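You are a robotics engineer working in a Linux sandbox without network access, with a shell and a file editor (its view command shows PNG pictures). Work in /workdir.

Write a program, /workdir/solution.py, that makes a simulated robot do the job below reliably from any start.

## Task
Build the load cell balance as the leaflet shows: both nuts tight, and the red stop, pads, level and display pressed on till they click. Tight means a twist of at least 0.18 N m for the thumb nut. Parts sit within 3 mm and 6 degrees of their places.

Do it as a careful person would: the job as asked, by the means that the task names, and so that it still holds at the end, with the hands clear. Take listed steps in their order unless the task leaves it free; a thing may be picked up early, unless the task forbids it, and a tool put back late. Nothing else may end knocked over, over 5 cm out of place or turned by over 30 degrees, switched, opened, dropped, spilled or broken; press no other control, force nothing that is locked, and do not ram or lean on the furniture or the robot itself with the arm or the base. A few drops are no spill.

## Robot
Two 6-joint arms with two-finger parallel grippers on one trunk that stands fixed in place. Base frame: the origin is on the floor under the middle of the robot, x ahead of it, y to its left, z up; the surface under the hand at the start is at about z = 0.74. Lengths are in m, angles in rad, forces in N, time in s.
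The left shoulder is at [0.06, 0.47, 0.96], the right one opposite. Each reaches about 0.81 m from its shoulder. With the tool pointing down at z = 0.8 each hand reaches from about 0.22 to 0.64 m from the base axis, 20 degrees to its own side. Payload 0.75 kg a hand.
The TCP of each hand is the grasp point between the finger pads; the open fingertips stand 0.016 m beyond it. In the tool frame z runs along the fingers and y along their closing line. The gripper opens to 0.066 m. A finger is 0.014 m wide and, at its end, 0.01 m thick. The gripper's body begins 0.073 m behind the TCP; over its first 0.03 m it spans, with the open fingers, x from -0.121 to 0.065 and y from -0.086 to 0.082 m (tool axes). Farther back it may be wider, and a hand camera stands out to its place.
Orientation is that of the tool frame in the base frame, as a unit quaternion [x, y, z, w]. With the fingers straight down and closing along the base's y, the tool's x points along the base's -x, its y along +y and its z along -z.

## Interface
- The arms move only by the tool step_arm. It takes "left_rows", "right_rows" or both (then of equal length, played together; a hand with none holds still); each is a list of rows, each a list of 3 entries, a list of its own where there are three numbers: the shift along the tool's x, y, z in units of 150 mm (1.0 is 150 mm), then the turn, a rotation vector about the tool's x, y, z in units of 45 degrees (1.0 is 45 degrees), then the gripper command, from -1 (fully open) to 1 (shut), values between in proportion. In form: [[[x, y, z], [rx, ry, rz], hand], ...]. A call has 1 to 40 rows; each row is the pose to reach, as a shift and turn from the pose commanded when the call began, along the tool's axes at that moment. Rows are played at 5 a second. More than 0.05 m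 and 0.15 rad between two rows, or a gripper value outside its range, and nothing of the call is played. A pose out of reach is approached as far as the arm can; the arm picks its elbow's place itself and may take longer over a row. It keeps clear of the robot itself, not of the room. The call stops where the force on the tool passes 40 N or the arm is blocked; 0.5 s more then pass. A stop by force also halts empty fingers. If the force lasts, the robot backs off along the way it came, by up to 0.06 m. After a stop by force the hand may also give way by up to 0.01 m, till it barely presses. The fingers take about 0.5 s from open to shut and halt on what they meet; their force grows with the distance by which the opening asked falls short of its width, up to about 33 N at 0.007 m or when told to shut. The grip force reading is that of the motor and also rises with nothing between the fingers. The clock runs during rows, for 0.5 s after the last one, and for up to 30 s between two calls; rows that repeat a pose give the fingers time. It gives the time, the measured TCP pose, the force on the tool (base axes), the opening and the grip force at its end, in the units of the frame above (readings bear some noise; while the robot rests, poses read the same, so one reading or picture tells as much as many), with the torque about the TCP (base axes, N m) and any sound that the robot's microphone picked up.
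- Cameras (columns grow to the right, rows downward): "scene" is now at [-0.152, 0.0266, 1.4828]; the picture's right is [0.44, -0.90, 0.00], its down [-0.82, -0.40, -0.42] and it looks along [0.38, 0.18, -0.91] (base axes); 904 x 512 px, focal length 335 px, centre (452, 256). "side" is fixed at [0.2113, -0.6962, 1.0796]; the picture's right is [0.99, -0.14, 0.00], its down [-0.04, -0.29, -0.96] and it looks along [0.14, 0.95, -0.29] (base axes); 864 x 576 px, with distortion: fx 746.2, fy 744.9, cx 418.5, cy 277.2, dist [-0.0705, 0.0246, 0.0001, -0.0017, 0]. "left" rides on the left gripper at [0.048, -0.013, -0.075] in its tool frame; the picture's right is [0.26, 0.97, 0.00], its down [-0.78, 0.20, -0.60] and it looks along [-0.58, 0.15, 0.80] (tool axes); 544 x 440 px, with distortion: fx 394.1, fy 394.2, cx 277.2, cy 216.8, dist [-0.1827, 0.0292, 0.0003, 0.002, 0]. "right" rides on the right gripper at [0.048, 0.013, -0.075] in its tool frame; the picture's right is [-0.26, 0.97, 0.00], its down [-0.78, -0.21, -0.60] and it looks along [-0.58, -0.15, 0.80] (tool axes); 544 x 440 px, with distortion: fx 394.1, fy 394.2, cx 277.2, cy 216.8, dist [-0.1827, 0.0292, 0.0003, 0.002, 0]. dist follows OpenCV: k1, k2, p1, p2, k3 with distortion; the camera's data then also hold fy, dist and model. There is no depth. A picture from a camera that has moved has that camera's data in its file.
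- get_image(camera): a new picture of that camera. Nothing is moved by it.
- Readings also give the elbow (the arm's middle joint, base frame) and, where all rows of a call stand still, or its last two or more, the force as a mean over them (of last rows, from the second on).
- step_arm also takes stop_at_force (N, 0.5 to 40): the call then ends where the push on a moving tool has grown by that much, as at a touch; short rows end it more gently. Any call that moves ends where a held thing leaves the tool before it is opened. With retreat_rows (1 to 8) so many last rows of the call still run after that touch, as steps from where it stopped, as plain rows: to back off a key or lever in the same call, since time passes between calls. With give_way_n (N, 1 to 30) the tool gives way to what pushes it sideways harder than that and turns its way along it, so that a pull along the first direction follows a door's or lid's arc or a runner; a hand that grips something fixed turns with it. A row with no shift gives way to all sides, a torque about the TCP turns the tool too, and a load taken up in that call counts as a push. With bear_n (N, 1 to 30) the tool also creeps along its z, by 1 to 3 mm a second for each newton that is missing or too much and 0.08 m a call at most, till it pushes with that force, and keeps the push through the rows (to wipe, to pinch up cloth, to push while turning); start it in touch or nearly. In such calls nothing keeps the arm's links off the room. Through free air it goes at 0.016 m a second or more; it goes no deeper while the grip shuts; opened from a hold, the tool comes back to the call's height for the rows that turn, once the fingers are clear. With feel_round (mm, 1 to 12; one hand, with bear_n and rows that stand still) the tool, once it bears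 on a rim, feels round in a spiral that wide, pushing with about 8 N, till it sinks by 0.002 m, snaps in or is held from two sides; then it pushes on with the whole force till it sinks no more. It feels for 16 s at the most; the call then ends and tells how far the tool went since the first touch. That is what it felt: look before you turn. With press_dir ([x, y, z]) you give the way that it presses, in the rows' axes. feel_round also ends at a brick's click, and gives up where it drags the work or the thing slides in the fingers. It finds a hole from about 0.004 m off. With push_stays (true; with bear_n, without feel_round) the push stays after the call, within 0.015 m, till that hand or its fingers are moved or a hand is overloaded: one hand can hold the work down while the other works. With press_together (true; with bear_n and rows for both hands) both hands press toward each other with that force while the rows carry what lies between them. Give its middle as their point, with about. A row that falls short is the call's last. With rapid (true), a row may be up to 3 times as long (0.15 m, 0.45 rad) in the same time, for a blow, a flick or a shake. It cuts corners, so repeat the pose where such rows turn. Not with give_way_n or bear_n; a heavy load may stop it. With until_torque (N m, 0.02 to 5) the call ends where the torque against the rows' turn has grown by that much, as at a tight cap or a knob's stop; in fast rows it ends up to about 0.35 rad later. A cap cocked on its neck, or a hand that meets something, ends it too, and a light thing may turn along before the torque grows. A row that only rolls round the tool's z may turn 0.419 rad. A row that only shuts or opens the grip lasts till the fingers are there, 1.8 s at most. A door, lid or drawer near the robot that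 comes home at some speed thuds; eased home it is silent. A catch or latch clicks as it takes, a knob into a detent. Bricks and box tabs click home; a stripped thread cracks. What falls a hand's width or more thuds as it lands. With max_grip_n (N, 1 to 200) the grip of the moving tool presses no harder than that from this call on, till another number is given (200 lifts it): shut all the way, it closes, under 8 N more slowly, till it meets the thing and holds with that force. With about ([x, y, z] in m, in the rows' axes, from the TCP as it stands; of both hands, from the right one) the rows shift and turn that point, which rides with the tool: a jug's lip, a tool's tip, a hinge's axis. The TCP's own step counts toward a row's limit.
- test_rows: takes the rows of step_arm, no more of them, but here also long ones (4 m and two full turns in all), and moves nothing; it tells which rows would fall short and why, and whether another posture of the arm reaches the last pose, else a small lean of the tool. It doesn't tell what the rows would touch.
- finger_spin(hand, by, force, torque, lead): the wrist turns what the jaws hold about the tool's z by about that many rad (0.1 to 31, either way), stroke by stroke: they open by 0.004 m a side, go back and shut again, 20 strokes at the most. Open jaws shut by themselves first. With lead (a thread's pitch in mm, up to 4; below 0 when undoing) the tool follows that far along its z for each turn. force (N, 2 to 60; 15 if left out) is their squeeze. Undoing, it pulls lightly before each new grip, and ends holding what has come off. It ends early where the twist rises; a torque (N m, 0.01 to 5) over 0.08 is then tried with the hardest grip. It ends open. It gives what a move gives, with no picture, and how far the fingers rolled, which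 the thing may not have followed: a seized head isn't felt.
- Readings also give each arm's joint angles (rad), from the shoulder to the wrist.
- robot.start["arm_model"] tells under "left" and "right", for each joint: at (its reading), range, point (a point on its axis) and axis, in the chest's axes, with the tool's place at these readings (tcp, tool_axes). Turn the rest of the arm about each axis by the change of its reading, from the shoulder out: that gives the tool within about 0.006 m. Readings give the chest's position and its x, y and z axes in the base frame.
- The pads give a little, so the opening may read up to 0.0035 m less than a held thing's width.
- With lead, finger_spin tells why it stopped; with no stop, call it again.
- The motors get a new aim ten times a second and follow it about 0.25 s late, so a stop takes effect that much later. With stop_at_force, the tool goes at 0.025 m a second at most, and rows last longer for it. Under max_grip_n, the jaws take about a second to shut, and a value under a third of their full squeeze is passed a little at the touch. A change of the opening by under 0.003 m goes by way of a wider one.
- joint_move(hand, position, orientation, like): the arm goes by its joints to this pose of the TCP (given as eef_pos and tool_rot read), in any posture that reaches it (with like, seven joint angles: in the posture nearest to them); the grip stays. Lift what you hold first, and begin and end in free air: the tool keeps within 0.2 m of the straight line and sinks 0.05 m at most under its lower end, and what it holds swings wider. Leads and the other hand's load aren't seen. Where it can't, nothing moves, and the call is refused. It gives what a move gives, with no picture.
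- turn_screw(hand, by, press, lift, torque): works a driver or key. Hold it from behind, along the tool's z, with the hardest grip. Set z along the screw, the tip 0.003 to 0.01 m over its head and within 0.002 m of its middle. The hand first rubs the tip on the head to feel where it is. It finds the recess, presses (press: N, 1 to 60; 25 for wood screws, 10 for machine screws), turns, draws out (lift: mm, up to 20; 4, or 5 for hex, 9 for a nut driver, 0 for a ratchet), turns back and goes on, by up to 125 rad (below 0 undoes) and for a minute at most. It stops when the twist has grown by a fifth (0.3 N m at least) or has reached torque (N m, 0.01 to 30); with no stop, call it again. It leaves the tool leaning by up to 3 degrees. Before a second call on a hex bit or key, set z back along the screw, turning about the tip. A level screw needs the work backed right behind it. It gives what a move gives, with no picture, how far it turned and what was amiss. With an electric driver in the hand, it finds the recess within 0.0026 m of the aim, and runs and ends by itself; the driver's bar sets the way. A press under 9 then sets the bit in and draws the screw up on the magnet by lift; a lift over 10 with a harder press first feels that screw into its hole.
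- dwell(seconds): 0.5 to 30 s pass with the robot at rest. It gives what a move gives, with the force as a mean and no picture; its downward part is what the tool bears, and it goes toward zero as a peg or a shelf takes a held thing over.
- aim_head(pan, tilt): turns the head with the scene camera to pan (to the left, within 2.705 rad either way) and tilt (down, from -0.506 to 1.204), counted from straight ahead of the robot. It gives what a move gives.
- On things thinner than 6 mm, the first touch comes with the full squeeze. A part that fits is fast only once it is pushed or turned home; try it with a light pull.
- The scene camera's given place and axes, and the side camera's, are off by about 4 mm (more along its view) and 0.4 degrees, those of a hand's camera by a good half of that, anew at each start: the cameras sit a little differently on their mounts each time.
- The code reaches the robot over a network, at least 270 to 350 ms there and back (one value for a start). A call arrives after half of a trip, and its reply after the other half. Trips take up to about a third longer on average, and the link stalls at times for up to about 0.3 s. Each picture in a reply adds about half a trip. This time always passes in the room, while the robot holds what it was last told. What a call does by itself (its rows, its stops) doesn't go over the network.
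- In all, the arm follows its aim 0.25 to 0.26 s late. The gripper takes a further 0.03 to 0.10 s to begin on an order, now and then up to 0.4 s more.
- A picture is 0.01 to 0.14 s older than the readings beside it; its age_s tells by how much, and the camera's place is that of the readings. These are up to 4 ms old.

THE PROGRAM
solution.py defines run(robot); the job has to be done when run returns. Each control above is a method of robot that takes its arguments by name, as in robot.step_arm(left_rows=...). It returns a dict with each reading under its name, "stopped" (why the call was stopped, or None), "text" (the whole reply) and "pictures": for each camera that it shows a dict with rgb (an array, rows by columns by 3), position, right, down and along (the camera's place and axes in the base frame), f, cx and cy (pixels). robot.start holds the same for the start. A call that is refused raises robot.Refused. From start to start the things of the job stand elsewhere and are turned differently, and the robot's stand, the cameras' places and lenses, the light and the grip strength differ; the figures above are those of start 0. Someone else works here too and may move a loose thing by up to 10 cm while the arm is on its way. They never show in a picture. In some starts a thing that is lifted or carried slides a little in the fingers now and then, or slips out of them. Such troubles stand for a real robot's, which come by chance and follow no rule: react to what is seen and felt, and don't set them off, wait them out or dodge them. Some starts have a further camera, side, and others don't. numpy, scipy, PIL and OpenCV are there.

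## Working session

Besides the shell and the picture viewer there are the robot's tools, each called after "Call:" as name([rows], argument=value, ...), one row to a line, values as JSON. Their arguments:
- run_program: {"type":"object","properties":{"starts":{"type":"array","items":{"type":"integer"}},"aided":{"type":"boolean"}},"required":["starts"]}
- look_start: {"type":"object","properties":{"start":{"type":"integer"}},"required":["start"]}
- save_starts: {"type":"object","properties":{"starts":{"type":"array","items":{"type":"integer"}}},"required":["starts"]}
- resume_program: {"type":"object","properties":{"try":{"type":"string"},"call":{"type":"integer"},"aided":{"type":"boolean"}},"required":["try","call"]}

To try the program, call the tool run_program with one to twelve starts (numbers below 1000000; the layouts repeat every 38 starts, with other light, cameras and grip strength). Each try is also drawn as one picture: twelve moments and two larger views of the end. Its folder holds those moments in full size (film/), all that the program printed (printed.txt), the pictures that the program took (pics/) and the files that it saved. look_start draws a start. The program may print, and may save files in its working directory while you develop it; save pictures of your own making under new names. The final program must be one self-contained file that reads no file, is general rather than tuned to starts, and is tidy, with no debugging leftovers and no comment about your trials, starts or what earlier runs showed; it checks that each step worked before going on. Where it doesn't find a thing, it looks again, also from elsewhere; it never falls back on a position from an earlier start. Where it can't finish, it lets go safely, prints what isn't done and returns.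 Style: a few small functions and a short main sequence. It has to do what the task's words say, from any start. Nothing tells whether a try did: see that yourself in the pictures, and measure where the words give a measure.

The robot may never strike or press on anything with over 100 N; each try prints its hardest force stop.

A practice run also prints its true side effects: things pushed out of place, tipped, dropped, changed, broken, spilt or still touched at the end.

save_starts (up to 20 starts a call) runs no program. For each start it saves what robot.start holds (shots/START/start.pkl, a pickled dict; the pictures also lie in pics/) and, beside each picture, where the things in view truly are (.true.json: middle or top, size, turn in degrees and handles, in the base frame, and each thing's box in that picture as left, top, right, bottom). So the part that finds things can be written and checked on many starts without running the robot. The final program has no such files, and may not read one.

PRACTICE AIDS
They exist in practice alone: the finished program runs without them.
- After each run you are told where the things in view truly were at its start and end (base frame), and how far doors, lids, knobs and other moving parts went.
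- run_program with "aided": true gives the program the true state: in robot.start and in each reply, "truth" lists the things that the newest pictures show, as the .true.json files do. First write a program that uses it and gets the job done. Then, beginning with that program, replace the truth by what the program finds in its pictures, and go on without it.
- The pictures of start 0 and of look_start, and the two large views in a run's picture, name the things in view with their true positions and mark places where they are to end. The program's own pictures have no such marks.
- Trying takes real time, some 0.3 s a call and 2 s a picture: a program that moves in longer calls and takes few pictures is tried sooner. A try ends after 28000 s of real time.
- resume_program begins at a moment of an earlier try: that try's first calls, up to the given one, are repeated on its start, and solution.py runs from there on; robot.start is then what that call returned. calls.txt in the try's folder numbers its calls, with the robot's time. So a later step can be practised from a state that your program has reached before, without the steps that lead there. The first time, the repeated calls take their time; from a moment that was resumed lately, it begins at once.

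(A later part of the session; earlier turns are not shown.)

```bash
cd /workdir; cat src/c_parts.py src/d_arm.py
```

```text
# ---------------------------------------------------------------- the shapes of things
# An edge point is a row: place, direction, outward direction, and the mix of R, G, B that is
# greater inside than outside, with a 1 after it where either side may be the greater.

BRIGHT, DARK, EITHER = (0.5, 0.2, 0.3, 0), (-0.33, -0.33, -0.33, 0), (0.33, 0.33, 0.33, 1)
RED, BLUE, WARM, LIME = (1, -1, 0, 0), (-0.5, -0.5, 1, 0), (1, -0.4, -0.6, 0), (0, 0.8, -1, 0)


def polygon(corners, step=2.0):
    """Points and outward normals along a polygon given anticlockwise."""
    corners, rows = np.array(corners, float), []
    for a, b in zip(corners, np.roll(corners, -1, 0)):
        length = norm(b - a)
        x, y = (b - a) / length
        rows += [[*(a + s * np.array([x, y])), y, -x] for s in np.linspace(1.2, length - 1.2, max(2, int(length / step)))]
    return np.array(rows)


def rectangle(length, width, x=0, step=2.0):
    return polygon(np.array([(-1, -1), (1, -1), (1, 1), (-1, 1)]) * (length / 2, width / 2) + (x, 0), step)


def circle(radius, x=0, y=0, count=32):
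    """A negative radius makes a hole."""
    angles = np.arange(count) * 2 * np.pi / count
    out = np.c_[np.cos(angles), np.sin(angles)]
    return np.c_[radius * out + (x, y), out]


def flat(line, z, colour):
    zero = np.zeros(len(line))
    return np.c_[line[:, :2], z + zero, -line[:, 3], line[:, 2], zero, line[:, 2:], zero, np.tile(colour, (len(line), 1))]


def prism(line, low, high, colour, eye):
    """The level edges of an upright body that bound it as seen from the eye."""
    facing = ((eye[:2] - line[:, :2]) * line[:, 2:]).sum(1) > 0
    top, foot = flat(line[facing != (eye[2] > high)], high, colour), flat(line[facing != (eye[2] < low)], low, colour)
    top[:, 8], foot[:, 8] = 1, -1
    return np.vstack([top, foot])


def cylinder(radius, low, high, colour, eye, x=0, y=0, count=32):
    towards = eye[:2] - (x, y)
    angles = np.arctan2(*towards[::-1]) + np.array([-1, 1]) * np.arccos(min(1, radius / norm(towards)))
    flanks = [[x + radius * np.cos(a), y + radius * np.sin(a), z, 0, 0, 1, np.cos(a), np.sin(a), 0, *colour]
              for a in angles for z in np.arange(low + 1.5, high - 1, 3)]
    return np.vstack([prism(circle(radius, x, y, count), low, high, colour, eye), *flanks])


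PLATE_TOP = 14.0
STUD, PEG, RING, BRACKETS = (22.1, 83.1), (22.1, -22.9), (-54.8, -94.9), (-53.8, 70.2)
BRACKET = np.array([(21.6, 12.1), (21.6, 35.6), (-21.6, 35.6), (-21.6, 12.1),
                    (-18.6, 12.1), (-18.6, 32.6), (18.6, 32.6), (18.6, 12.1)])
PLATE_RIM = flat(rectangle(169.5, 249.5, step=5), -1.2, BRIGHT)
BRACKET_RIMS = np.vstack([polygon(side * BRACKET + BRACKETS, 3) for side in (1, -1)])


def plate_shape(eye):
    """The base, from the middle of its top face."""
    return np.vstack([PLATE_RIM, prism(BRACKET_RIMS, 0, 4.1, DARK, eye),
                      prism(circle(14.5, *RING), 0, 4.6, DARK, eye), prism(circle(-11.4, *RING), 0, 4.6, DARK, eye)])


FINGERTIP = 16.0


def finger_shape(gap):
    """The edges that a hand's camera sees of its fingers, in the tool's frame."""
    lines = [((-1.6, -0.35, 15.9), (8.1, -0.35, 15.9), (0, -1, 0.3), 8),
             ((-1.6, -0.35, 15.9), (-19.3, 4.5, -34.1), (0, -1, 0), 20),
             ((8.1, 2.3, 15.9), (14.3, 14.8, -14.1), (1, 0, 1), 16)]
    rows = np.array([[*point, *np.subtract(b, a) / norm(np.subtract(b, a)), *out]
                     for a, b, out, count in lines for point in np.linspace(a, b, count + 2)[1:-1]])
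    rows[:, 1] += gap / 2
    rows = np.vstack([rows, rows * ((1, -1, 1) * 3)])
    return lambda eye: np.c_[rows, np.tile(DARK, (len(rows), 1))]


BLADE = np.array([(-1.6, -0.4, 15.9), (8.1, -0.4, 15.9), (8.1, 2.3, 15.9), (-23.2, 5.5, -45), (-23.2, 27, -45),
                  (20.7, 3, -45), (20.7, 27.6, -45)])
KNUCKLE = np.array([(x, y, z) for x, z in ((24.8, -38), (0, -45), (20, -62)) for y in (4.5, 30)])


def finger_bodies(gap):
    return [(body + (0, gap / 2, 0)) * (1, side, 1) for body in (BLADE, KNUCKLE) for side in (1, -1)]


def block(length, width, height, x=0, y=0):
    return np.array(list(itertools.product((x - length / 2, x + length / 2), (y - width / 2, y + width / 2), (0, height))))


def drum(radius, height, x=0, y=0):
    return np.array([(*point, z) for point in circle(radius * 1.04, x, y, 12)[:, :2] for z in (0, height)])


def holes(x, z, radii, colour):
    """The stud's hole at x and the pins' holes beside it."""
    return np.vstack([flat(circle(radii[abs(k)], x + 15 * k, 0, 14), z, colour) for k in (-1, 0, 1)])


def grip(width, x=0, z=9, yaw=0):
    """Where the fingers pinch a part, and how wide it is there."""
    return rz(yaw) @ at(x, 0, z), width


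@dataclass(eq=False)
class Kind:
    """A kind of part.  Its frame lies in the middle of its foot, with x along it."""
    name: str
    bodies: list        # convex bodies that hold it
    shape: object       # eye -> edge points
    grips: list
    paint: dict         # colours -> the share of its footprint that they cover from afar
    turns: int = 24     # how many ways round it fits
    guises: int = 1     # how many more ways round it looks alike from afar

    @property
    def corners(self):
        return np.vstack(self.bodies)

    @property
    def headings(self):
        return [rz(k * np.pi / 12) for k in range(0, 24 // self.turns, 2)]

    @cached_property
    def sole(self):
        """Points all over its underside."""
        feet = [body[body[:, 2] == 0] for body in self.bodies]
        return np.unique([(a + share * (b - a)).round() for foot in feet for a, b in itertools.combinations(foot, 2)
                          for share in np.linspace(0, 1, int(norm(b - a) / 15) + 2)], axis=0)


QUARTERS = [rz(k * np.pi / 2) for k in range(4)]
CROSS = polygon([apply(turn, (x, y, 0))[:2] for turn in QUARTERS for x, y in ((55, -12), (55, 12), (12, 12))], 3)
CARRIER_PEGS = [turn @ at(46, 0, 9) for turn in QUARTERS]
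SPACER_TOP = np.vstack([flat(rectangle(46, 26), 11.8, BLUE), holes(0, 11.6, (3.9, 2.9), (0, 0, -1, 0))])
NUT_RIM, NUT_BORE = circle(12.75, count=48), flat(circle(3.7, count=16), 13.7, (-1, 0.4, 0.6, 0))
CELL_TOP = np.vstack([flat(rectangle(152, 28, step=3), 22.6, EITHER), flat(rectangle(42, 21.5, step=3), 22.9, EITHER),
                      holes(-53, 22.7, (3.5, 2.5), DARK)])
CARRIER_TOP = np.vstack([holes(0, 8.7, (3.7, 2.7), DARK),
                         *[flat(circle(2.7, *peg[:2, 3], 12), 15.4, BRIGHT) for peg in CARRIER_PEGS]])
DISPLAY_TOP = np.vstack([flat(rectangle(40, 22, -8), 21.4, BRIGHT), flat(circle(5.5, 22, 0, 20), 22, RED)])
PAN_RIM = flat(circle(66, count=120), 26, BRIGHT)


def nut_shape(eye):
    return np.vstack([prism(NUT_RIM, 4.4, 14, WARM, eye), flat(NUT_RIM[NUT_RIM[:, 2:] @ eye[:2] > 13], 14, EITHER), NUT_BORE])


STOP = Kind("red stop", [drum(8, 12)], lambda eye: cylinder(7.85, 0.5, 10.5, RED, eye), [grip(16)], {"red": 1})
SPACER = Kind("spacer", [block(46, 26, 12)], lambda eye: SPACER_TOP, [grip(26), grip(46, yaw=np.pi / 2)], {"blue": 1}, 2)
CELL = Kind("load cell", [block(152, 28, 23), block(34, 6, 43, 53), drum(3, 51, 53)], lambda eye: CELL_TOP,
            [grip(28, x, 12, yaw) for x in (-10, 10) for yaw in (0, np.pi)], {"grey white": 1, "white": 0.15}, 1, 2)
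NUT = Kind("thumb nut", [drum(13, 14)], nut_shape, [grip(26, z=10.5)], {"brass": 1})
CARRIER = Kind("carrier", [block(110, 24, 9), block(24, 110, 9), *[drum(3, 16, *peg[:2, 3]) for peg in CARRIER_PEGS]],
               lambda eye: np.vstack([prism(CROSS, 0.3, 8.7, DARK, eye), CARRIER_TOP]),
               [grip(24, -25, 8, yaw) for yaw in (0, np.pi / 2)], {"black": 1}, 2, 2)
PAD = Kind("pad", [drum(7, 19)], lambda eye: cylinder(6.85, 0.5, 18, WARM, eye), [grip(14, z=11)], {"orange": 1})
LEVEL = Kind("level", [drum(11, 16)], lambda eye: np.vstack([cylinder(11, 0.5, 15, EITHER, eye), flat(circle(9), 16, LIME)]),
             [grip(22, z=13)], {"white lime": 1, "lime": 0.15})
DISPLAY = Kind("display", [block(64, 36, 22)], lambda eye: np.vstack([prism(rectangle(64, 36), 0.5, 20, DARK, eye), DISPLAY_TOP]),
               [grip(36, 0, 13, yaw) for yaw in (0, np.pi)], {"black grey white red lime": 1, "black": 0.3, "white lime": 0.1, "red": 0.01}, 1, 2)
PAN = Kind("pan", [drum(66, 26)], lambda eye: PAN_RIM,
           [(at(0, side * 62, 18) @ rx(-side * 0.38), 2) for side in (1, -1)], {"grey white": 1})
BASE = Kind("base", [block(170, 250, PLATE_TOP)], plate_shape, [], {"white": 1}, 1, 2)
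PLATE_BODIES = [block(170, 250, 0), drum(3, 41, *STUD), block(4, 34, 19, *STUD), drum(3, 6, *PEG),
                drum(14.5, 5, *RING), block(43, 71, 4, *BRACKETS)]


@dataclass(eq=False)
class Thing:
    kind: Kind
    pose: np.ndarray

    @property
    def bodies(self):
        return [apply(self.pose, body) for body in self.kind.bodies]


@lru_cache
def hand_points(gap):
    """Points on the side of a gripper that faces its work."""
    fingers = [(x * (7.5 + 20 * back), side * (gap / 2 + y * (10 + 16 * back)), FINGERTIP - 61 * back)
               for back in np.linspace(0, 1, 6) for x in (-1, 0, 1) for y in (0, 0.5, 1) for side in (1, -1)]
    slabs = [(-30, 30, 87, -70), (40, 67, 25, -66), (-122, -40, 27, -85)]
    return np.array(fingers + [(x, y, z) for x0, x1, wide, z in slabs for x in np.linspace(x0, x1, 7)
                               for y in np.linspace(-wide, wide, wide // 7 + 1)])


# ---------------------------------------------------------------- the arms

UPPER_ARM, FOREARM, HAND = 305.9, 300.1, 199.7
OPEN = 66.0
STRAIGHTEST = 0.2    # the least bend of the elbow
WRIST_STIFFNESS = 10.0   # N m for each rad that the roll trails its command
DOWN = ry(np.pi)
LAG = np.array([[-2.3, -10, -13, -2.5, -3.5, -2.5], [2.3, -6, -1, 1.2, 3.5, 3]]) / 1000   # command less angle, each way
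LAG_SPREAD = np.array([2, 15, 6, 2, 4, 2]) / 1000
LAG_GAIN = np.array([0.12, 0.5, 0.3, 0.12, 0.3, 0.12])
WIGGLE = np.array([0, 0, 0, 0, 0, 0.008])   # keeps fine commands out of the controller's dead band
MOUNT_SPREAD = [2] * 3 + [0.003] * 3
ERROR_SPREAD = np.r_[0.04, 0.02, 0.02, 0.07, 0.07, 0.03, MOUNT_SPREAD, 12, 12, 6, 0.006, 0.006, 0.01]


def forward(q):
    """The tool's pose from the shoulder."""
    return (rz(q[0]) @ ry(q[1]) @ at(z=UPPER_ARM) @ ry(q[2]) @ at(z=FOREARM)
            @ rz(q[3]) @ ry(q[4]) @ rz(q[5]) @ at(z=HAND))


def joints(pose, least=0.0):
    """The joint angles that put the tool at a pose from the shoulder, or as near as the elbow allows."""
    x, y, z = wrist = pose[:3, 3] - HAND * pose[:3, 2]
    elbow = np.arccos(np.clip((wrist @ wrist - UPPER_ARM ** 2 - FOREARM ** 2) / (2 * UPPER_ARM * FOREARM), -1, np.cos(least)))
    lift = np.arctan2(np.hypot(x, y), z) - np.arctan2(FOREARM * np.sin(elbow), UPPER_ARM + FOREARM * np.cos(elbow))
    swing = np.arctan2(y, x)
    r = (rz(swing) @ ry(lift + elbow)).T @ pose
    return np.array([swing, lift, elbow, np.arctan2(r[1, 2], r[0, 2]), np.arccos(np.clip(r[2, 2], -1, 1)),
                     np.arctan2(r[2, 1], -r[2, 0])])


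class Arm:
    """One arm.  Its poses are the true ones: it corrects for its joints' offsets and friction."""

    def __init__(self, robot, side):
        self.robot, self.side, self.sign = robot, side, 1 if side == "left" else -1
        self.shoulder = at(*1000 * (np.array(robot.start["chest position"]) + robot.start["arm_model"][side]["point"][1]))
        self.error = np.zeros(18)   # of the joints, the camera's mount and the shoulder's pose
        self.doubt = np.diag(ERROR_SPREAD ** 2)
        self.lag, self.opening = LAG.copy(), OPEN
        self.parked = self.calibrated = self.clicked = False
        self.read(robot.start)
        self.command = self.q
        self.mount = inv(self.shoulder @ forward(self.q)) @ View(robot.start["pictures"][side]).pose

    def read(self, reply):
        turn = Rotation.from_quat(reply[self.side + "_tool_rot"]).as_matrix()
        self.q = joints(inv(self.shoulder) @ frame(turn, 1000 * np.array(reply[self.side + "_eef_pos"])))
        self.gap, self.reply = 1000 * reply[self.side + "_finger_gap"], reply
        for sound in re.findall(r"snap|pop", "".join(re.findall(r"heard:.*", reply["text"]))):
            self.clicked = sound == "snap"

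    def poses(self, error, q=None):
        """The tool's and the camera's pose, given these errors."""
        tool = self.shoulder @ nudge(error[12:]) @ forward((self.q if q is None else q) + error[:6])
        return tool, tool @ nudge(error[6:12]) @ self.mount

    @property
    def tool(self):
        return self.poses(self.error)[0]

    def solve(self, pose):
        return joints(inv(self.shoulder @ nudge(self.error[12:])) @ pose, STRAIGHTEST) - self.error[:6]

    def reaches(self, pose):
        return self.solve(pose)[2] + self.error[2] > STRAIGHTEST + 0.01

    def strain(self, pose):
        """How awkward a pose is for the arm; infinite where it is out of reach."""
        q = self.solve(pose) + self.error[:6]
        if not (STRAIGHTEST + 0.13 < q[2] < 2.5 and abs(q[3]) < 1.3 and 0.3 < q[4] < 2.05 and abs(q[5]) < 2.85):
            return np.inf
        return 12 * max(0, 0.8 - q[2]) ** 2 + 0.05 * q[5] ** 2

    def call(self, control, **arguments):
        try:
            self.read(getattr(self.robot, control)(**arguments))
        except self.robot.Refused as refusal:
            raise Trouble("the robot refused a move: %s" % refusal)

    def rest(self):
        """Sets the command anew where the arm stands, after a call that left it unknown."""
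        pose = self.shoulder @ forward(self.q)
        self.command = self.q
        self.call("joint_move", hand=self.side, position=list(pose[:3, 3] / 1000),
                  orientation=list(Rotation.from_matrix(pose[:3, :3]).as_quat()), like=self.reply[self.side + "_joint angles"])

    def play(self, commands, **options):
        """Sends joint commands as rows, with rows put between those that lie too far apart."""
        poses = [forward(self.command)]
        for a, b in zip([self.command, *commands], commands):
            step = twist(inv(forward(a)) @ forward(b))
            count = int(max(norm(step[:3]) / 45, norm(step[3:]) / 0.135)) + 1
            poses += [forward(q) for q in np.linspace(a, b, count + 1)[1:]]
        for k in range(0, len(poses) - 1, 40):
            steps = [twist(inv(poses[k]) @ pose) for pose in poses[k + 1:k + 41]]
            rows = [[list(s[:3] / 150), list(s[3:] / (np.pi / 4)), 1 - 2 * self.opening / OPEN] for s in steps]
            self.call("step_arm", **{self.side + "_rows": rows}, **options)
            self.command = joints(poses[k + len(rows)])
            if stopped := self.reply["stopped"]:
                self.rest()
                raise (Trouble if "left the tool" in stopped else Blocked)("the arm was " + stopped.split(";")[0])

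    def lags(self, q):
        """Command less angle for each way that the joints turn, with the arm's weight to be lifted."""
        lags = self.lag.copy()
        lags[0, 1] -= 0.025 * np.sin(q[1]) + 0.019 * np.sin(q[1] + q[2])
        return lags

    def follow(self, path, free=True, finely=False):
        """Goes through joint angles, each command leading by the lag for the way its joint turns."""
        commands, last = [], self.q
        for goal in path:
            way, lags = (goal > last).astype(int), self.lags(goal)
            lead = np.where(goal == last, lags.mean(0), lags[way, range(6)])
            if not commands:
                count = abs(last + lead - self.command).max() / (0.008 if finely else 0.04)
                commands += list(np.linspace(self.command, last + lead, int(count + 0.8) + 1)[1:])
            commands.append(goal + lead)
            turning, last = goal != last, goal
        if finely:
            commands = [command + WIGGLE * (-1) ** k for k, command in enumerate(commands + commands[-1:] * 2)]
        self.play(commands + [last + lead])
        if free:
            self.lag[way, range(6)] += turning * LAG_GAIN * np.clip(last - self.q, -0.015, 0.015)
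            self.lag = np.clip(self.lag, LAG - LAG_SPREAD, LAG + LAG_SPREAD)

    def line(self, start, goal, step, gently=True):
        """Joint angles along a straight line, `step` mm apart and, if gently, closer at its end."""
        way = twist(inv(start) @ goal)
        count = int(max(norm(way[:3]) / step, norm(way[3:]) / 0.12, gently)) + 1
        shares = np.r_[np.arange(1, count), [count - 0.4, count - 0.1] * gently, count] / count
        return [self.solve(between(start, goal, share)) for share in shares]

    def move(self, goal, step=30, free=True):
        self.follow(self.line(self.tool, goal, step), free)

    def creep(self, goal, free=True):
        """A short and exact move, made with the elbow and the forearm still where the tilt allows."""
        def miss(q):
            return twist(inv(at(*goal[:3, 3])) @ self.poses(self.error, q)[0] @ inv(goal) @ at(*goal[:3, 3]))
        used = np.eye(6)[[0, 1, 4, 5]]
        slopes = np.array([miss(self.q + joint / 1e4) - miss(self.q) for joint in used]).T * 1e4
        turn = np.linalg.solve(slopes[[0, 1, 2, 5]], -miss(self.q)[[0, 1, 2, 5]]) @ used
        if norm(miss(self.q + turn)[3:]) > 0.022 or abs(turn).max() > 0.04:
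            turn = self.solve(goal) - self.q
        self.follow([self.q + share * turn for share in np.linspace(0, 1, int(abs(turn).max() / 0.012) + 3)[1:]], free, True)

    def settle(self, goal, within):
        """Creeps again and again while the tool rests beside its goal, rising only if it must."""
        for _ in range(5):
            *beside, above = (self.tool - goal)[:3, 3]
            if norm(beside) > within or abs(above) > max(2 * within, 1.8):
                self.creep(at(z=min(0, above - 0.3) if above > -1.5 else 1) @ goal)

    def relax(self, share=0.5):
        """Stops pushing on whatever the tool touches; with a share of 1, it just stays in touch."""
        lags = self.lags(self.q)
        lead = lags.mean(0)
        lead[1] = np.interp(share, [0, 1], lags[:, 1])
        self.play(np.linspace(self.command, self.q + lead, 3)[1:])

    def roll(self, angle, step, **options):
        """Rolls the wrist to an angle; tells whether it got there without a stop."""
        turn = angle - self.command[5]
        turns = np.linspace(0, turn, int(abs(turn) / step) + 2)[1:]
        rows = [[[0, 0, 0], [0, 0, turn / (np.pi / 4)], 1 - 2 * self.opening / OPEN] for turn in turns]
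        self.call("step_arm", **{self.side + "_rows": rows}, **options)
        self.command, stopped = np.r_[self.command[:5], angle], self.reply["stopped"]
        if stopped:
            self.rest()
        return not stopped

    def grip(self, opening, **options):
        self.opening = min(opening, OPEN)
        self.play([self.command] * 2, **options)

    def look(self):
        """A picture from the hand, at the camera's true pose and with the fingers marked."""
        view = View(self.robot.get_image(camera=self.side)["pictures"][self.side])
        self.q = joints(inv(self.shoulder) @ view.pose @ inv(self.mount))
        view.pose = self.poses(self.error)[1]
        for body in finger_bodies(self.gap):
            view.hide(apply(self.tool, body))
        return view

    def learn(self, view, fit, truly, spread):
        """Corrects the arm's errors by a fit of something whose pose is known (None: its fingers)."""
        seen, error = inv(view.pose) @ fit.pose, self.error

        def miss(error):
            tool, camera = self.poses(error)
            return twist(inv(camera @ seen) @ (tool if truly is None else truly))
        noise = inv(fit.sharpness + 1e-4 * np.eye(6)) + np.diag(np.square(spread))
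        for _ in range(3):
            slopes = np.array([(miss(error + step) - miss(error)) / step.sum() for step in np.diag(ERROR_SPREAD / 1000)]).T
            surprise = miss(error) + slopes @ (self.error - error)
            weight = inv(slopes @ self.doubt @ slopes.T + noise)
            gain = self.doubt @ slopes.T @ weight
            error = self.error - gain @ surprise
        likely = fit.share > 0.6 and surprise @ weight @ surprise < 30 + fit.hits * (fit.share > 0.8)
        if likely:
            self.error, self.doubt = error, self.doubt - gain @ slopes @ self.doubt
            view.pose = self.poses(error)[1]
        return likely
```

```bash
cd /workdir; cat src/e_plan.py src/f_move.py src/g_survey.py
```

```text
# ---------------------------------------------------------------- planning

CELL_SIZE, MAP_CORNER, MAP_SHAPE = 3.0, np.array([150, -560]), (410, 240)
PINCH = np.array([1.5, 0, 10])   # the point between the pads that is set on a grip
LEANS = np.radians([0, 2.5, 5, 7.5, 10, 15, 20, 25, 30, 35, 40, -8, -16])
SKEWS = 0, -0.3, 0.3, -0.55, 0.55
RETAKE = 2.5                     # the cost of setting a part down and taking it anew


def cells(points):
    """Column and row on the map of the bench."""
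    return np.clip(np.round((np.asarray(points)[..., :2] - MAP_CORNER) / CELL_SIZE).astype(np.int32), 0,
                   np.array(MAP_SHAPE[::-1]) - 1)


def widen(image, mm):
    return cv2.dilate(image, cv2.getStructuringElement(cv2.MORPH_ELLIPSE, (2 * round(mm / CELL_SIZE) + 1,) * 2))


def overlap(heights, points):
    """How deep the points reach into what stands on the bench."""
    column, row = cells(points).T
    return (heights[row, column] - points[:, 2]).max()


@dataclass
class Grasp:
    arm: Arm
    hold: np.ndarray   # the tool's pose in the part's frame
    width: float
    lean: float
    skew: float = 0    # of the fingers to the part's sides, before they shut

    @property
    def opening(self):
        return min(OPEN, (self.width + 14 * abs(np.sin(self.skew))) / np.cos(self.skew) + 14)


def grasps(arms, kind):
    for arm, (place, width), lean in itertools.product(arms, kind.grips, LEANS):
        rise = 7.5 * abs(np.sin(lean)) + 6 * (np.cos(lean) - 1)
        pinch = PINCH * (kind is not NUT, 1, 1)
        yield Grasp(arm, place @ at(z=rise) @ ry(-lean) @ DOWN @ at(*-pinch), width, lean)


class Room:
    """The room that the bench leaves a hand that is to handle a thing, now or some steps ahead."""

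    def __init__(self, bench, thing, ahead=0):
        self.known = np.full(MAP_SHAPE, TABLE, np.float32)
        for body in sorted(bench.bodies(thing, ahead), key=lambda body: body[:, 2].max()):
            cv2.fillConvexPoly(self.known, cv2.convexHull(cells(body)), body[:, 2].max())
        self.close, self.clutter = widen(self.known, 4), widen(bench.clutter, 6)
        self.wide = np.maximum(widen(self.known, 12), self.clutter)

    def best(self, grasp, kind, pose, rise=20):
        """The cost of holding a part at a pose, and that pose turned the best way round."""
        points, best = hand_points(grasp.opening), (np.inf, None)
        margins = np.where(points[:, 2:] < -20, (0, 0, 6), 0)
        for turn in range(kind.turns):
            turned = pose @ rz(2 * np.pi * turn / kind.turns + grasp.skew)
            tool = turned @ grasp.hold
            cost = grasp.arm.strain(tool)
            if cost < best[0]:
                hand = apply(tool, points) - margins
                cost += grasp.arm.strain(at(z=rise) @ tool) + np.clip(overlap(self.wide, hand) / 15, 0, 4)
                if cost < best[0] and overlap(self.close, hand) < 0:
                    best = cost, turned
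        return best

    def free_spots(self, kind, near):
        """Poses on the bench, well apart and nearest first, at which a part can be set down."""
        radius = norm(kind.corners[:, :2], axis=1).max()
        taken = widen(np.maximum(self.known, self.clutter), radius + 18) > TABLE + 1
        points = np.argwhere(~taken)[:, ::-1] * CELL_SIZE + MAP_CORNER
        spots = []
        while len(points) and len(spots) < 8:
            spots.append(points[norm(points - near, axis=1).argmin()])
            points = points[norm(points - spots[-1], axis=1) > 60]
        return [at(*spot, TABLE) @ turn for spot in spots for turn in kind.headings]


class Plan:
    """How a part gets to its seat: in one go, or by way of a spot where it can be taken anew."""

    def __init__(self, bench, thing):
        self.bench, self.thing, self.kind = bench, thing, thing.kind
        ahead, self.step = next((k, step) for k, step in enumerate(bench.to_do) if step.kind is thing.kind)
        self.due, self.room, self.options = ahead == 0, Room(bench, thing, ahead), list(grasps(bench.arms, thing.kind))

    def holds(self, ahead):
        """The ways to take the part where it lies, cheapest first: cost, grasp and the part's pose as grasped."""
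        room, holds = Room(self.bench, self.thing, ahead), []
        for grasp, skew in itertools.product(self.options, SKEWS if self.kind in (SPACER, CELL, DISPLAY) else (0,)):
            cost, pose = room.best(replace(grasp, skew=skew), self.kind, self.thing.pose)
            holds.append((cost + 2.5 * grasp.lean ** 2 + 12 * abs(skew), replace(grasp, skew=skew), pose))
        return sorted(holds, key=lambda hold: hold[0])

    def hemmed_in(self):
        """Whether the next step would make the part much harder to take."""
        near = norm((self.thing.pose - self.bench.seat(self.bench.to_do[0]))[:2, 3]) < 220
        return near and self.holds(1)[0][0] > self.holds(0)[0][0] + RETAKE

    def put(self, grasp):
        cost, pose = self.room.best(grasp, self.kind, self.bench.seat(self.step), self.step.depth + 12)
        return cost + (100 if self.kind is NUT else 4) * grasp.lean ** 2 + 60 * max(0, grasp.lean - 0.42) ** 2, pose

    @cached_property
    def puts(self):
        return np.array([self.put(grasp)[0] for grasp in self.options])

    @cached_property
    def stages(self):
        """Spots for setting the part down, each with the cost of going on from there."""
        spots = self.room.free_spots(self.kind, self.bench.plate[:2, 3])
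        if self.due:
            on_base = [self.bench.plate @ at(x, y) @ turn for x, y in ((-58, -30), (-70, -20), (-70, 0)) for turn in self.kind.headings]
            spots += [spot for spot in on_base if overlap(self.room.close, apply(spot, self.kind.sole)) < 1]
        useful = [(put, grasp) for put, grasp in zip(self.puts, self.options) if put < self.puts.min() + RETAKE]
        stages = [(RETAKE + min(put + self.room.best(grasp, self.kind, spot)[0] for put, grasp in useful), spot)
                  for spot in spots if useful]
        return sorted(stages, key=lambda stage: stage[0])

    def onward(self, grasp, bound=np.inf):
        """The cost of going on with a grasp, the part's next pose, and whether that is its seat."""
        best = (*self.put(grasp), True) if self.due else (np.inf, None, False)
        if min(best[0], bound) > self.puts.min() + RETAKE:
            for rest, spot in self.stages:
                if rest < min(best[0], bound):
                    cost, pose = self.room.best(grasp, self.kind, spot)
                    best = min(best, (rest + cost, pose, False), key=lambda option: option[0])
        return best

    def take(self):
        """The cost of the best way to take the part, and its grasp."""
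        best = np.inf, None
        for cost, grasp, pose in self.holds(0):
            if cost < best[0]:
                cost += self.onward(replace(grasp, skew=0), best[0] - cost)[0]
            if cost < best[0]:
                best = cost, replace(grasp, hold=inv(self.thing.pose) @ pose @ grasp.hold)
        return best


def choose(bench, thorough):
    """The plan and grasp for the handiest part that is due, after any that this one would hem in."""
    options = []
    for plan in (Plan(bench, thing) for thing in bench.loose):
        urgent = thorough and plan.hemmed_in()
        if urgent or plan.due:
            cost, grasp = plan.take()
            options.append((cost + 50 * plan.due - 100 * urgent, plan, grasp))
    cost, plan, grasp = min(options, key=lambda option: option[0], default=(np.inf, None, None))
    if grasp is None:
        raise Trouble("no %s is to be seen within reach" % bench.to_do[0].kind.name)
    return plan, grasp

# ---------------------------------------------------------------- getting about

PLATE_SPREAD = [0.3] * 3 + [0.0015] * 3


def routes(arm, goal):
    """Straight ways from the tool to a goal, with the wrist rolling evenly, early or late."""
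    start = arm.tool
    first, last = arm.solve(start), arm.solve(goal)
    count = int(max(norm((goal - start)[:3, 3]) / 28, abs(last - first).max() / 0.12)) + 2
    for pace in (lambda s: s), (lambda s: 1 - (1 - s) ** 3), (lambda s: s ** 3):
        yield [frame(arm.poses(arm.error, first + np.r_[[s] * 5, pace(s)] * (last - first))[0][:3, :3],
                     (start + s * (goal - start))[:3, 3]) for s in np.linspace(0, 1, count)]


def travel(bench, arm, goal, floor=TABLE + 30):
    """Goes to a goal, lifting the hand and its load just clear of what lies between."""
    room, points = Room(bench, bench.held and bench.held[0]), hand_points(OPEN)
    if bench.held:
        thing, grasp = bench.held
        points = np.vstack([hand_points(grasp.width), apply(inv(grasp.hold), thing.kind.sole)])
    route = min(routes(arm, goal), key=lambda route: sum(max(0, overlap(room.wide, apply(pose, points)) - 30)
                                                         for pose in route) / len(route))
    heights = np.maximum(np.minimum(room.wide, np.maximum(widen(room.known, 12), TABLE + 60)) + 14, floor)
    needs = [max(0, overlap(heights, apply(pose, points))) for pose in route]
    route = [at(z=min(max(needs[:k + 2]), max(needs[max(0, k - 1):]))) @ pose for k, pose in enumerate(route)]
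    arm.parked = False
    arm.follow([*arm.line(arm.tool, route[0], 25, gently=False), *map(arm.solve, route[1:-1]), *arm.line(route[-1], goal, 25)])


def park(bench, arm):
    if not arm.parked:
        travel(bench, arm, at(*arm.shoulder[:3, 3] + (280, 0, 60)) @ DOWN, TABLE + 140)
        arm.parked = True


def call_up(bench, arm):
    """Makes room for one arm to work."""
    bench.arm = arm
    for other in bench.arms:
        if other is not arm:
            park(bench, other)


def view_from(bench, arm, target, back, side, height):
    """A picture with a target in its clear part, from a place on the way to the arm's shoulder."""
    way = target[:2] - arm.shoulder[:2, 3]
    ahead = at(*arm.shoulder[:2, 3], TABLE) @ rz(np.arctan2(way[1], way[0]))
    place = apply(ahead, (min(norm(way), 600) - back, side, height))
    x, y, z = target - place
    call_up(bench, arm)
    travel(bench, arm, at(*place) @ rz(np.arctan2(y, x)) @ ry(0.42 - np.arctan2(np.hypot(x, y) + 48, 75 - z)) @ DOWN,
           TABLE + min(height, 140) - 25)
    return arm.look()


def calibrate(bench, arm):
    """Learns an arm's errors from pictures of its own fingers and of the base."""
    plate, fingers, plates = bench.plate, 0, 0
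    for place in (70, 0, 190), (60, 100, 130), (180, 0, 130), (60, -100, 130), (70, 0, 110):
        view = view_from(bench, arm, plate[:3, 3], *place)
        fit = view.fit(plate_shape, plate, [25] * 3 + [0.1] * 3, 60, (0,) if plates else (-0.06, 0, 0.06))
        note("calib", view, BASE, fit, plate)
        plates += fit.hits > 80 and arm.learn(view, fit, plate, PLATE_SPREAD)
        if fingers < 2:
            view.free[3:-3, 3:-3] = 1
            fit = view.fit(finger_shape(arm.gap), view.pose @ inv(nudge(arm.error[6:12]) @ arm.mount), MOUNT_SPREAD, 24)
            fingers += fit.share > 0.8 and arm.learn(view, fit, None, PLATE_SPREAD)
    say("calibrated", arm.side, plates, fingers, arm.error[:6] * 1000, arm.error[6:9], arm.error[12:15])
    if plates < 3 or not fingers:
        raise Trouble("the %s hand cannot make out the base" % arm.side)
    arm.calibrated = True


# ---------------------------------------------------------------- surveying the bench

MAP_POINTS = np.dstack(np.meshgrid(*map(np.arange, MAP_SHAPE[::-1]))) * CELL_SIZE + MAP_CORNER


def from_above(view, image, z):
    """What a picture shows of each cell of the map, at a height."""
    return sample(image, view.project(np.dstack([MAP_POINTS, np.full(MAP_SHAPE, z)])))


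def colours_of(view):
    """Masks of the picture by colour, with the green of the bench as the measure."""
    logs = np.log(view.image + 8)
    tint = np.dstack([logs[..., 0] - logs[..., 1], logs[..., 1] - logs[..., 2], logs.mean(2)])
    bench = from_above(view, tint, TABLE).reshape(-1, 3)
    red, yellow, light = np.moveaxis(tint - np.median(bench[(bench[:, 0] < -0.09) & (bench[:, 1] > 0.03)], 0), 2, 0)
    hue, strength = np.degrees(np.arctan2(yellow, red)), np.hypot(red, yellow)

    def hues(low, high, least):
        return (hue > low) & (hue < high) & (strength > least)
    green = (strength < 0.085) & (abs(light + 0.1) < 0.8)
    masks = {"red": hues(-20, 17, 0.45), "orange": hues(17, 46, 0.4), "brass": hues(46, 75, 0.35),
             "lime": hues(70, 130, 0.15) & (light > 0.15), "blue": hues(-150, -95, 0.3), "grey": strength < 0.33,
             "black": (light < -0.4) & (strength < 0.4), "white": (light > 0.25) & (red < 0.3) & (yellow > -0.3)}
    return {"green": green * view.free, **{name: (mask & ~green) * view.free for name, mask in masks.items()}}


def stencil(bodies, grow):
    """A kernel on the map's grid that covers the bodies' footprint and a margin round it."""
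    half = int(max(norm(body[:, :2], axis=1).max() for body in bodies) / CELL_SIZE) + 10
    fine = np.zeros((6 * half + 3,) * 2, np.uint8)
    for body in bodies:
        cv2.fillConvexPoly(fine, cv2.convexHull(np.round(body[:, :2] * 3 / CELL_SIZE + 3 * half + 1).astype(np.int32)), 1)
    near = cv2.distanceTransform(1 - fine, cv2.DIST_L2, 5) * CELL_SIZE / 3 <= grow
    return cv2.resize(near.astype(np.float32), None, fx=1 / 3, fy=1 / 3, interpolation=cv2.INTER_AREA)


def matches(view, colours, kind, ground):
    """The poses on the bench at which a kind of part shows, best first, with their scores."""
    height = kind.bodies[0][:, 2].max()
    layers = [(from_above(view, np.minimum(sum(colours[name] for name in names.split()), 1), TABLE + height / 2), share)
              for names, share in kind.paint.items()]
    ground, scores = from_above(view, ground, TABLE + height / 2), []
    yaws = [0] if kind.turns == 24 else np.arange(0, 2 * np.pi / kind.turns / kind.guises, np.pi / 30)
    for yaw in yaws:
        bodies = Thing(kind, rz(yaw)).bodies
        inside, ring = stencil(bodies, 0), stencil(bodies, 0.4 * height + 10) - stencil(bodies, 0.4 * height + 3)
        shares = [np.minimum(cv2.filter2D(layer, -1, inside / inside.sum()) / share, 1) for layer, share in layers]
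        scores.append(np.prod(shares, 0) * cv2.filter2D(ground, -1, ring / ring.sum()) ** 2)
    score, turn, found = np.max(scores, 0), np.argmax(scores, 0), []
    while score.max() > 0.12 and len(found) < 8:
        cell = np.unravel_index(score.argmax(), MAP_SHAPE)
        found.append((score[cell], at(*MAP_POINTS[cell], TABLE) @ rz(yaws[turn[cell]])))
        cv2.circle(score, cell[::-1], int(4 + norm(kind.corners[:, :2], axis=1).max() / CELL_SIZE), 0, -1)
    return found


def find_base(view):
    colours = colours_of(view)
    fits = [view.fit(plate_shape, pose @ at(z=PLATE_TOP) @ rz(turn), [8, 8, 0.1, 0.001, 0.001, 0.1])
            for score, pose in matches(view, colours, BASE, colours["green"])[:1] if score > 0.4 for turn in (0, np.pi)]
    if not fits:
        raise Trouble("the base is not to be seen")

    def darkness(fit):
        return -sample(view.image, view.project(apply(fit.pose, prism(BRACKET_RIMS, 0, 4, DARK, np.zeros(3))[:, :3]))[None]).mean()
    pose = max(fits, key=darkness).pose
    return at(*pose[:2, 3], TABLE + PLATE_TOP) @ rz(yaw_of(pose))


def find_parts(bench, view, kinds):
    """The loose parts of these kinds that may show in a picture, with their scores."""
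    for thing in bench.built.values():
        for body in thing.bodies:
            view.hide(body, 1)
    colours, unknown = colours_of(view), view.free.copy()
    view.hide(apply(bench.plate, PLATE_BODIES[0]), 1)
    ground = np.maximum.reduce([colours["green"], colours["white"] * (1 - view.free), 1 - unknown])
    colours.update({name: colours[name] * view.free for name in ("white", "grey")})
    for kind in kinds:
        for score, pose in matches(view, colours, kind, ground):
            sightline = (view.pose - pose)[:3, 3]
            raised = at(*sightline * PLATE_TOP / sightline[2]) @ pose
            on_base = (abs((inv(bench.plate) @ raised)[:2, 3]) < PLATE_BODIES[0].max(0)[:2]).all()
            doubts = sum(norm((pose - miss.pose)[:2, 3]) < 20 for miss in bench.misses if miss.kind is kind)
            yield score * 0.6 ** doubts, Thing(kind, raised if on_base else pose)


def find_clutter(bench, view):
    """How high the things that are no part of the job can be at the most."""
    for body in bench.bodies():
        view.hide(body, 2)
    green = colours_of(view)["green"]
    other = cv2.morphologyEx(view.free - green, cv2.MORPH_OPEN, np.ones((2, 2)))
    solid = np.cumprod([from_above(view, other, TABLE + z) > 0.5 for z in range(4, 240, 12)], 0)
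    off_bench = np.cumsum(from_above(view, green, TABLE) > 0.5, 1) < 3
    return (TABLE + np.where(off_bench, 2, 12 * solid.sum(0))).astype(np.float32)


class Bench:
    """What is known of the bench, and the arms that work at it."""

    def __init__(self, robot):
        self.robot, self.arms = robot, [Arm(robot, "left"), Arm(robot, "right")]
        self.plate, self.clutter = None, np.full(MAP_SHAPE, TABLE, np.float32)
        self.loose, self.built = [], {}
        self.held = None    # a loose thing and its grasp
        self.taken_from = None
        self.arm = None     # the arm that worked last
        self.misses = []    # things that were not where they seemed to be

    @property
    def to_do(self):
        return [step for step in STEPS if step.name not in self.built]

    def bodies(self, but=None, ahead=0):
        things = [thing for thing in [*self.loose, *self.built.values()] if thing is not but]
        things += [Thing(step.kind, self.seat(step)) for step in self.to_do[:ahead]]
        base = [] if self.plate is None else [apply(self.plate, body) for body in PLATE_BODIES]
        return base + [body for thing in things for body in thing.bodies]

    def seat(self, step):
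        if step.host in self.built:
            return self.built[step.host].pose @ step.place
        return next((self.seat(host) for host in STEPS if host.name == step.host), self.plate) @ step.place

    def allow_for_sliding(self, spread):
        """Doubts the arms' poses anew, since they are reckoned from a base that may have slid."""
        for arm in self.arms:
            link = inv(arm.shoulder) @ self.plate
            change = np.array([twist(link @ nudge(step) @ inv(link)) for step in np.diag([1, 1, 0.1, 0, 0, 0.01]) * spread])
            arm.doubt[12:, 12:] += change.T @ change

    def head_picture(self, pan):
        for arm in self.arms:
            park(self, arm)
        self.robot.aim_head(pan=pan, tilt=0.9)
        return self.robot.get_image(camera="scene")["pictures"]["scene"]

    def views(self, picture):
        """The view from the head, then views from the hands."""
        yield View(picture)
        for arm, (x, y) in itertools.product(self.arms, [(100, 60), (-40, 60), (60, 330)]):
            if arm.calibrated:
                yield view_from(self, arm, self.plate[:3, 3] + (x, arm.sign * y, 0), 130, 0, 230)

    def survey(self, pan, needed):
        """Finds the parts that are still to be mounted, looking on till one of the needed kind shows."""
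        picture, found = self.head_picture(pan), []
        if self.plate is None:
            self.plate = find_base(View(picture))
        counts = Counter(step.kind for step in self.to_do)
        for view in self.views(picture):
            found += find_parts(self, view, counts)
            if any(score > 0.35 and thing.kind is needed for score, thing in found):
                break
        self.loose = []
        for score, thing in sorted(found, key=lambda match: -match[0]):
            if counts[thing.kind] and all(norm((thing.pose - other.pose)[:2, 3]) > 20 for other in self.loose):
                counts[thing.kind] -= 1
                self.loose.append(thing)
                say("found", thing.kind.name, round(score, 2), thing.pose[:3, 3].round(), round(np.degrees(yaw_of(thing.pose))))
        self.clutter = find_clutter(self, View(picture))
```

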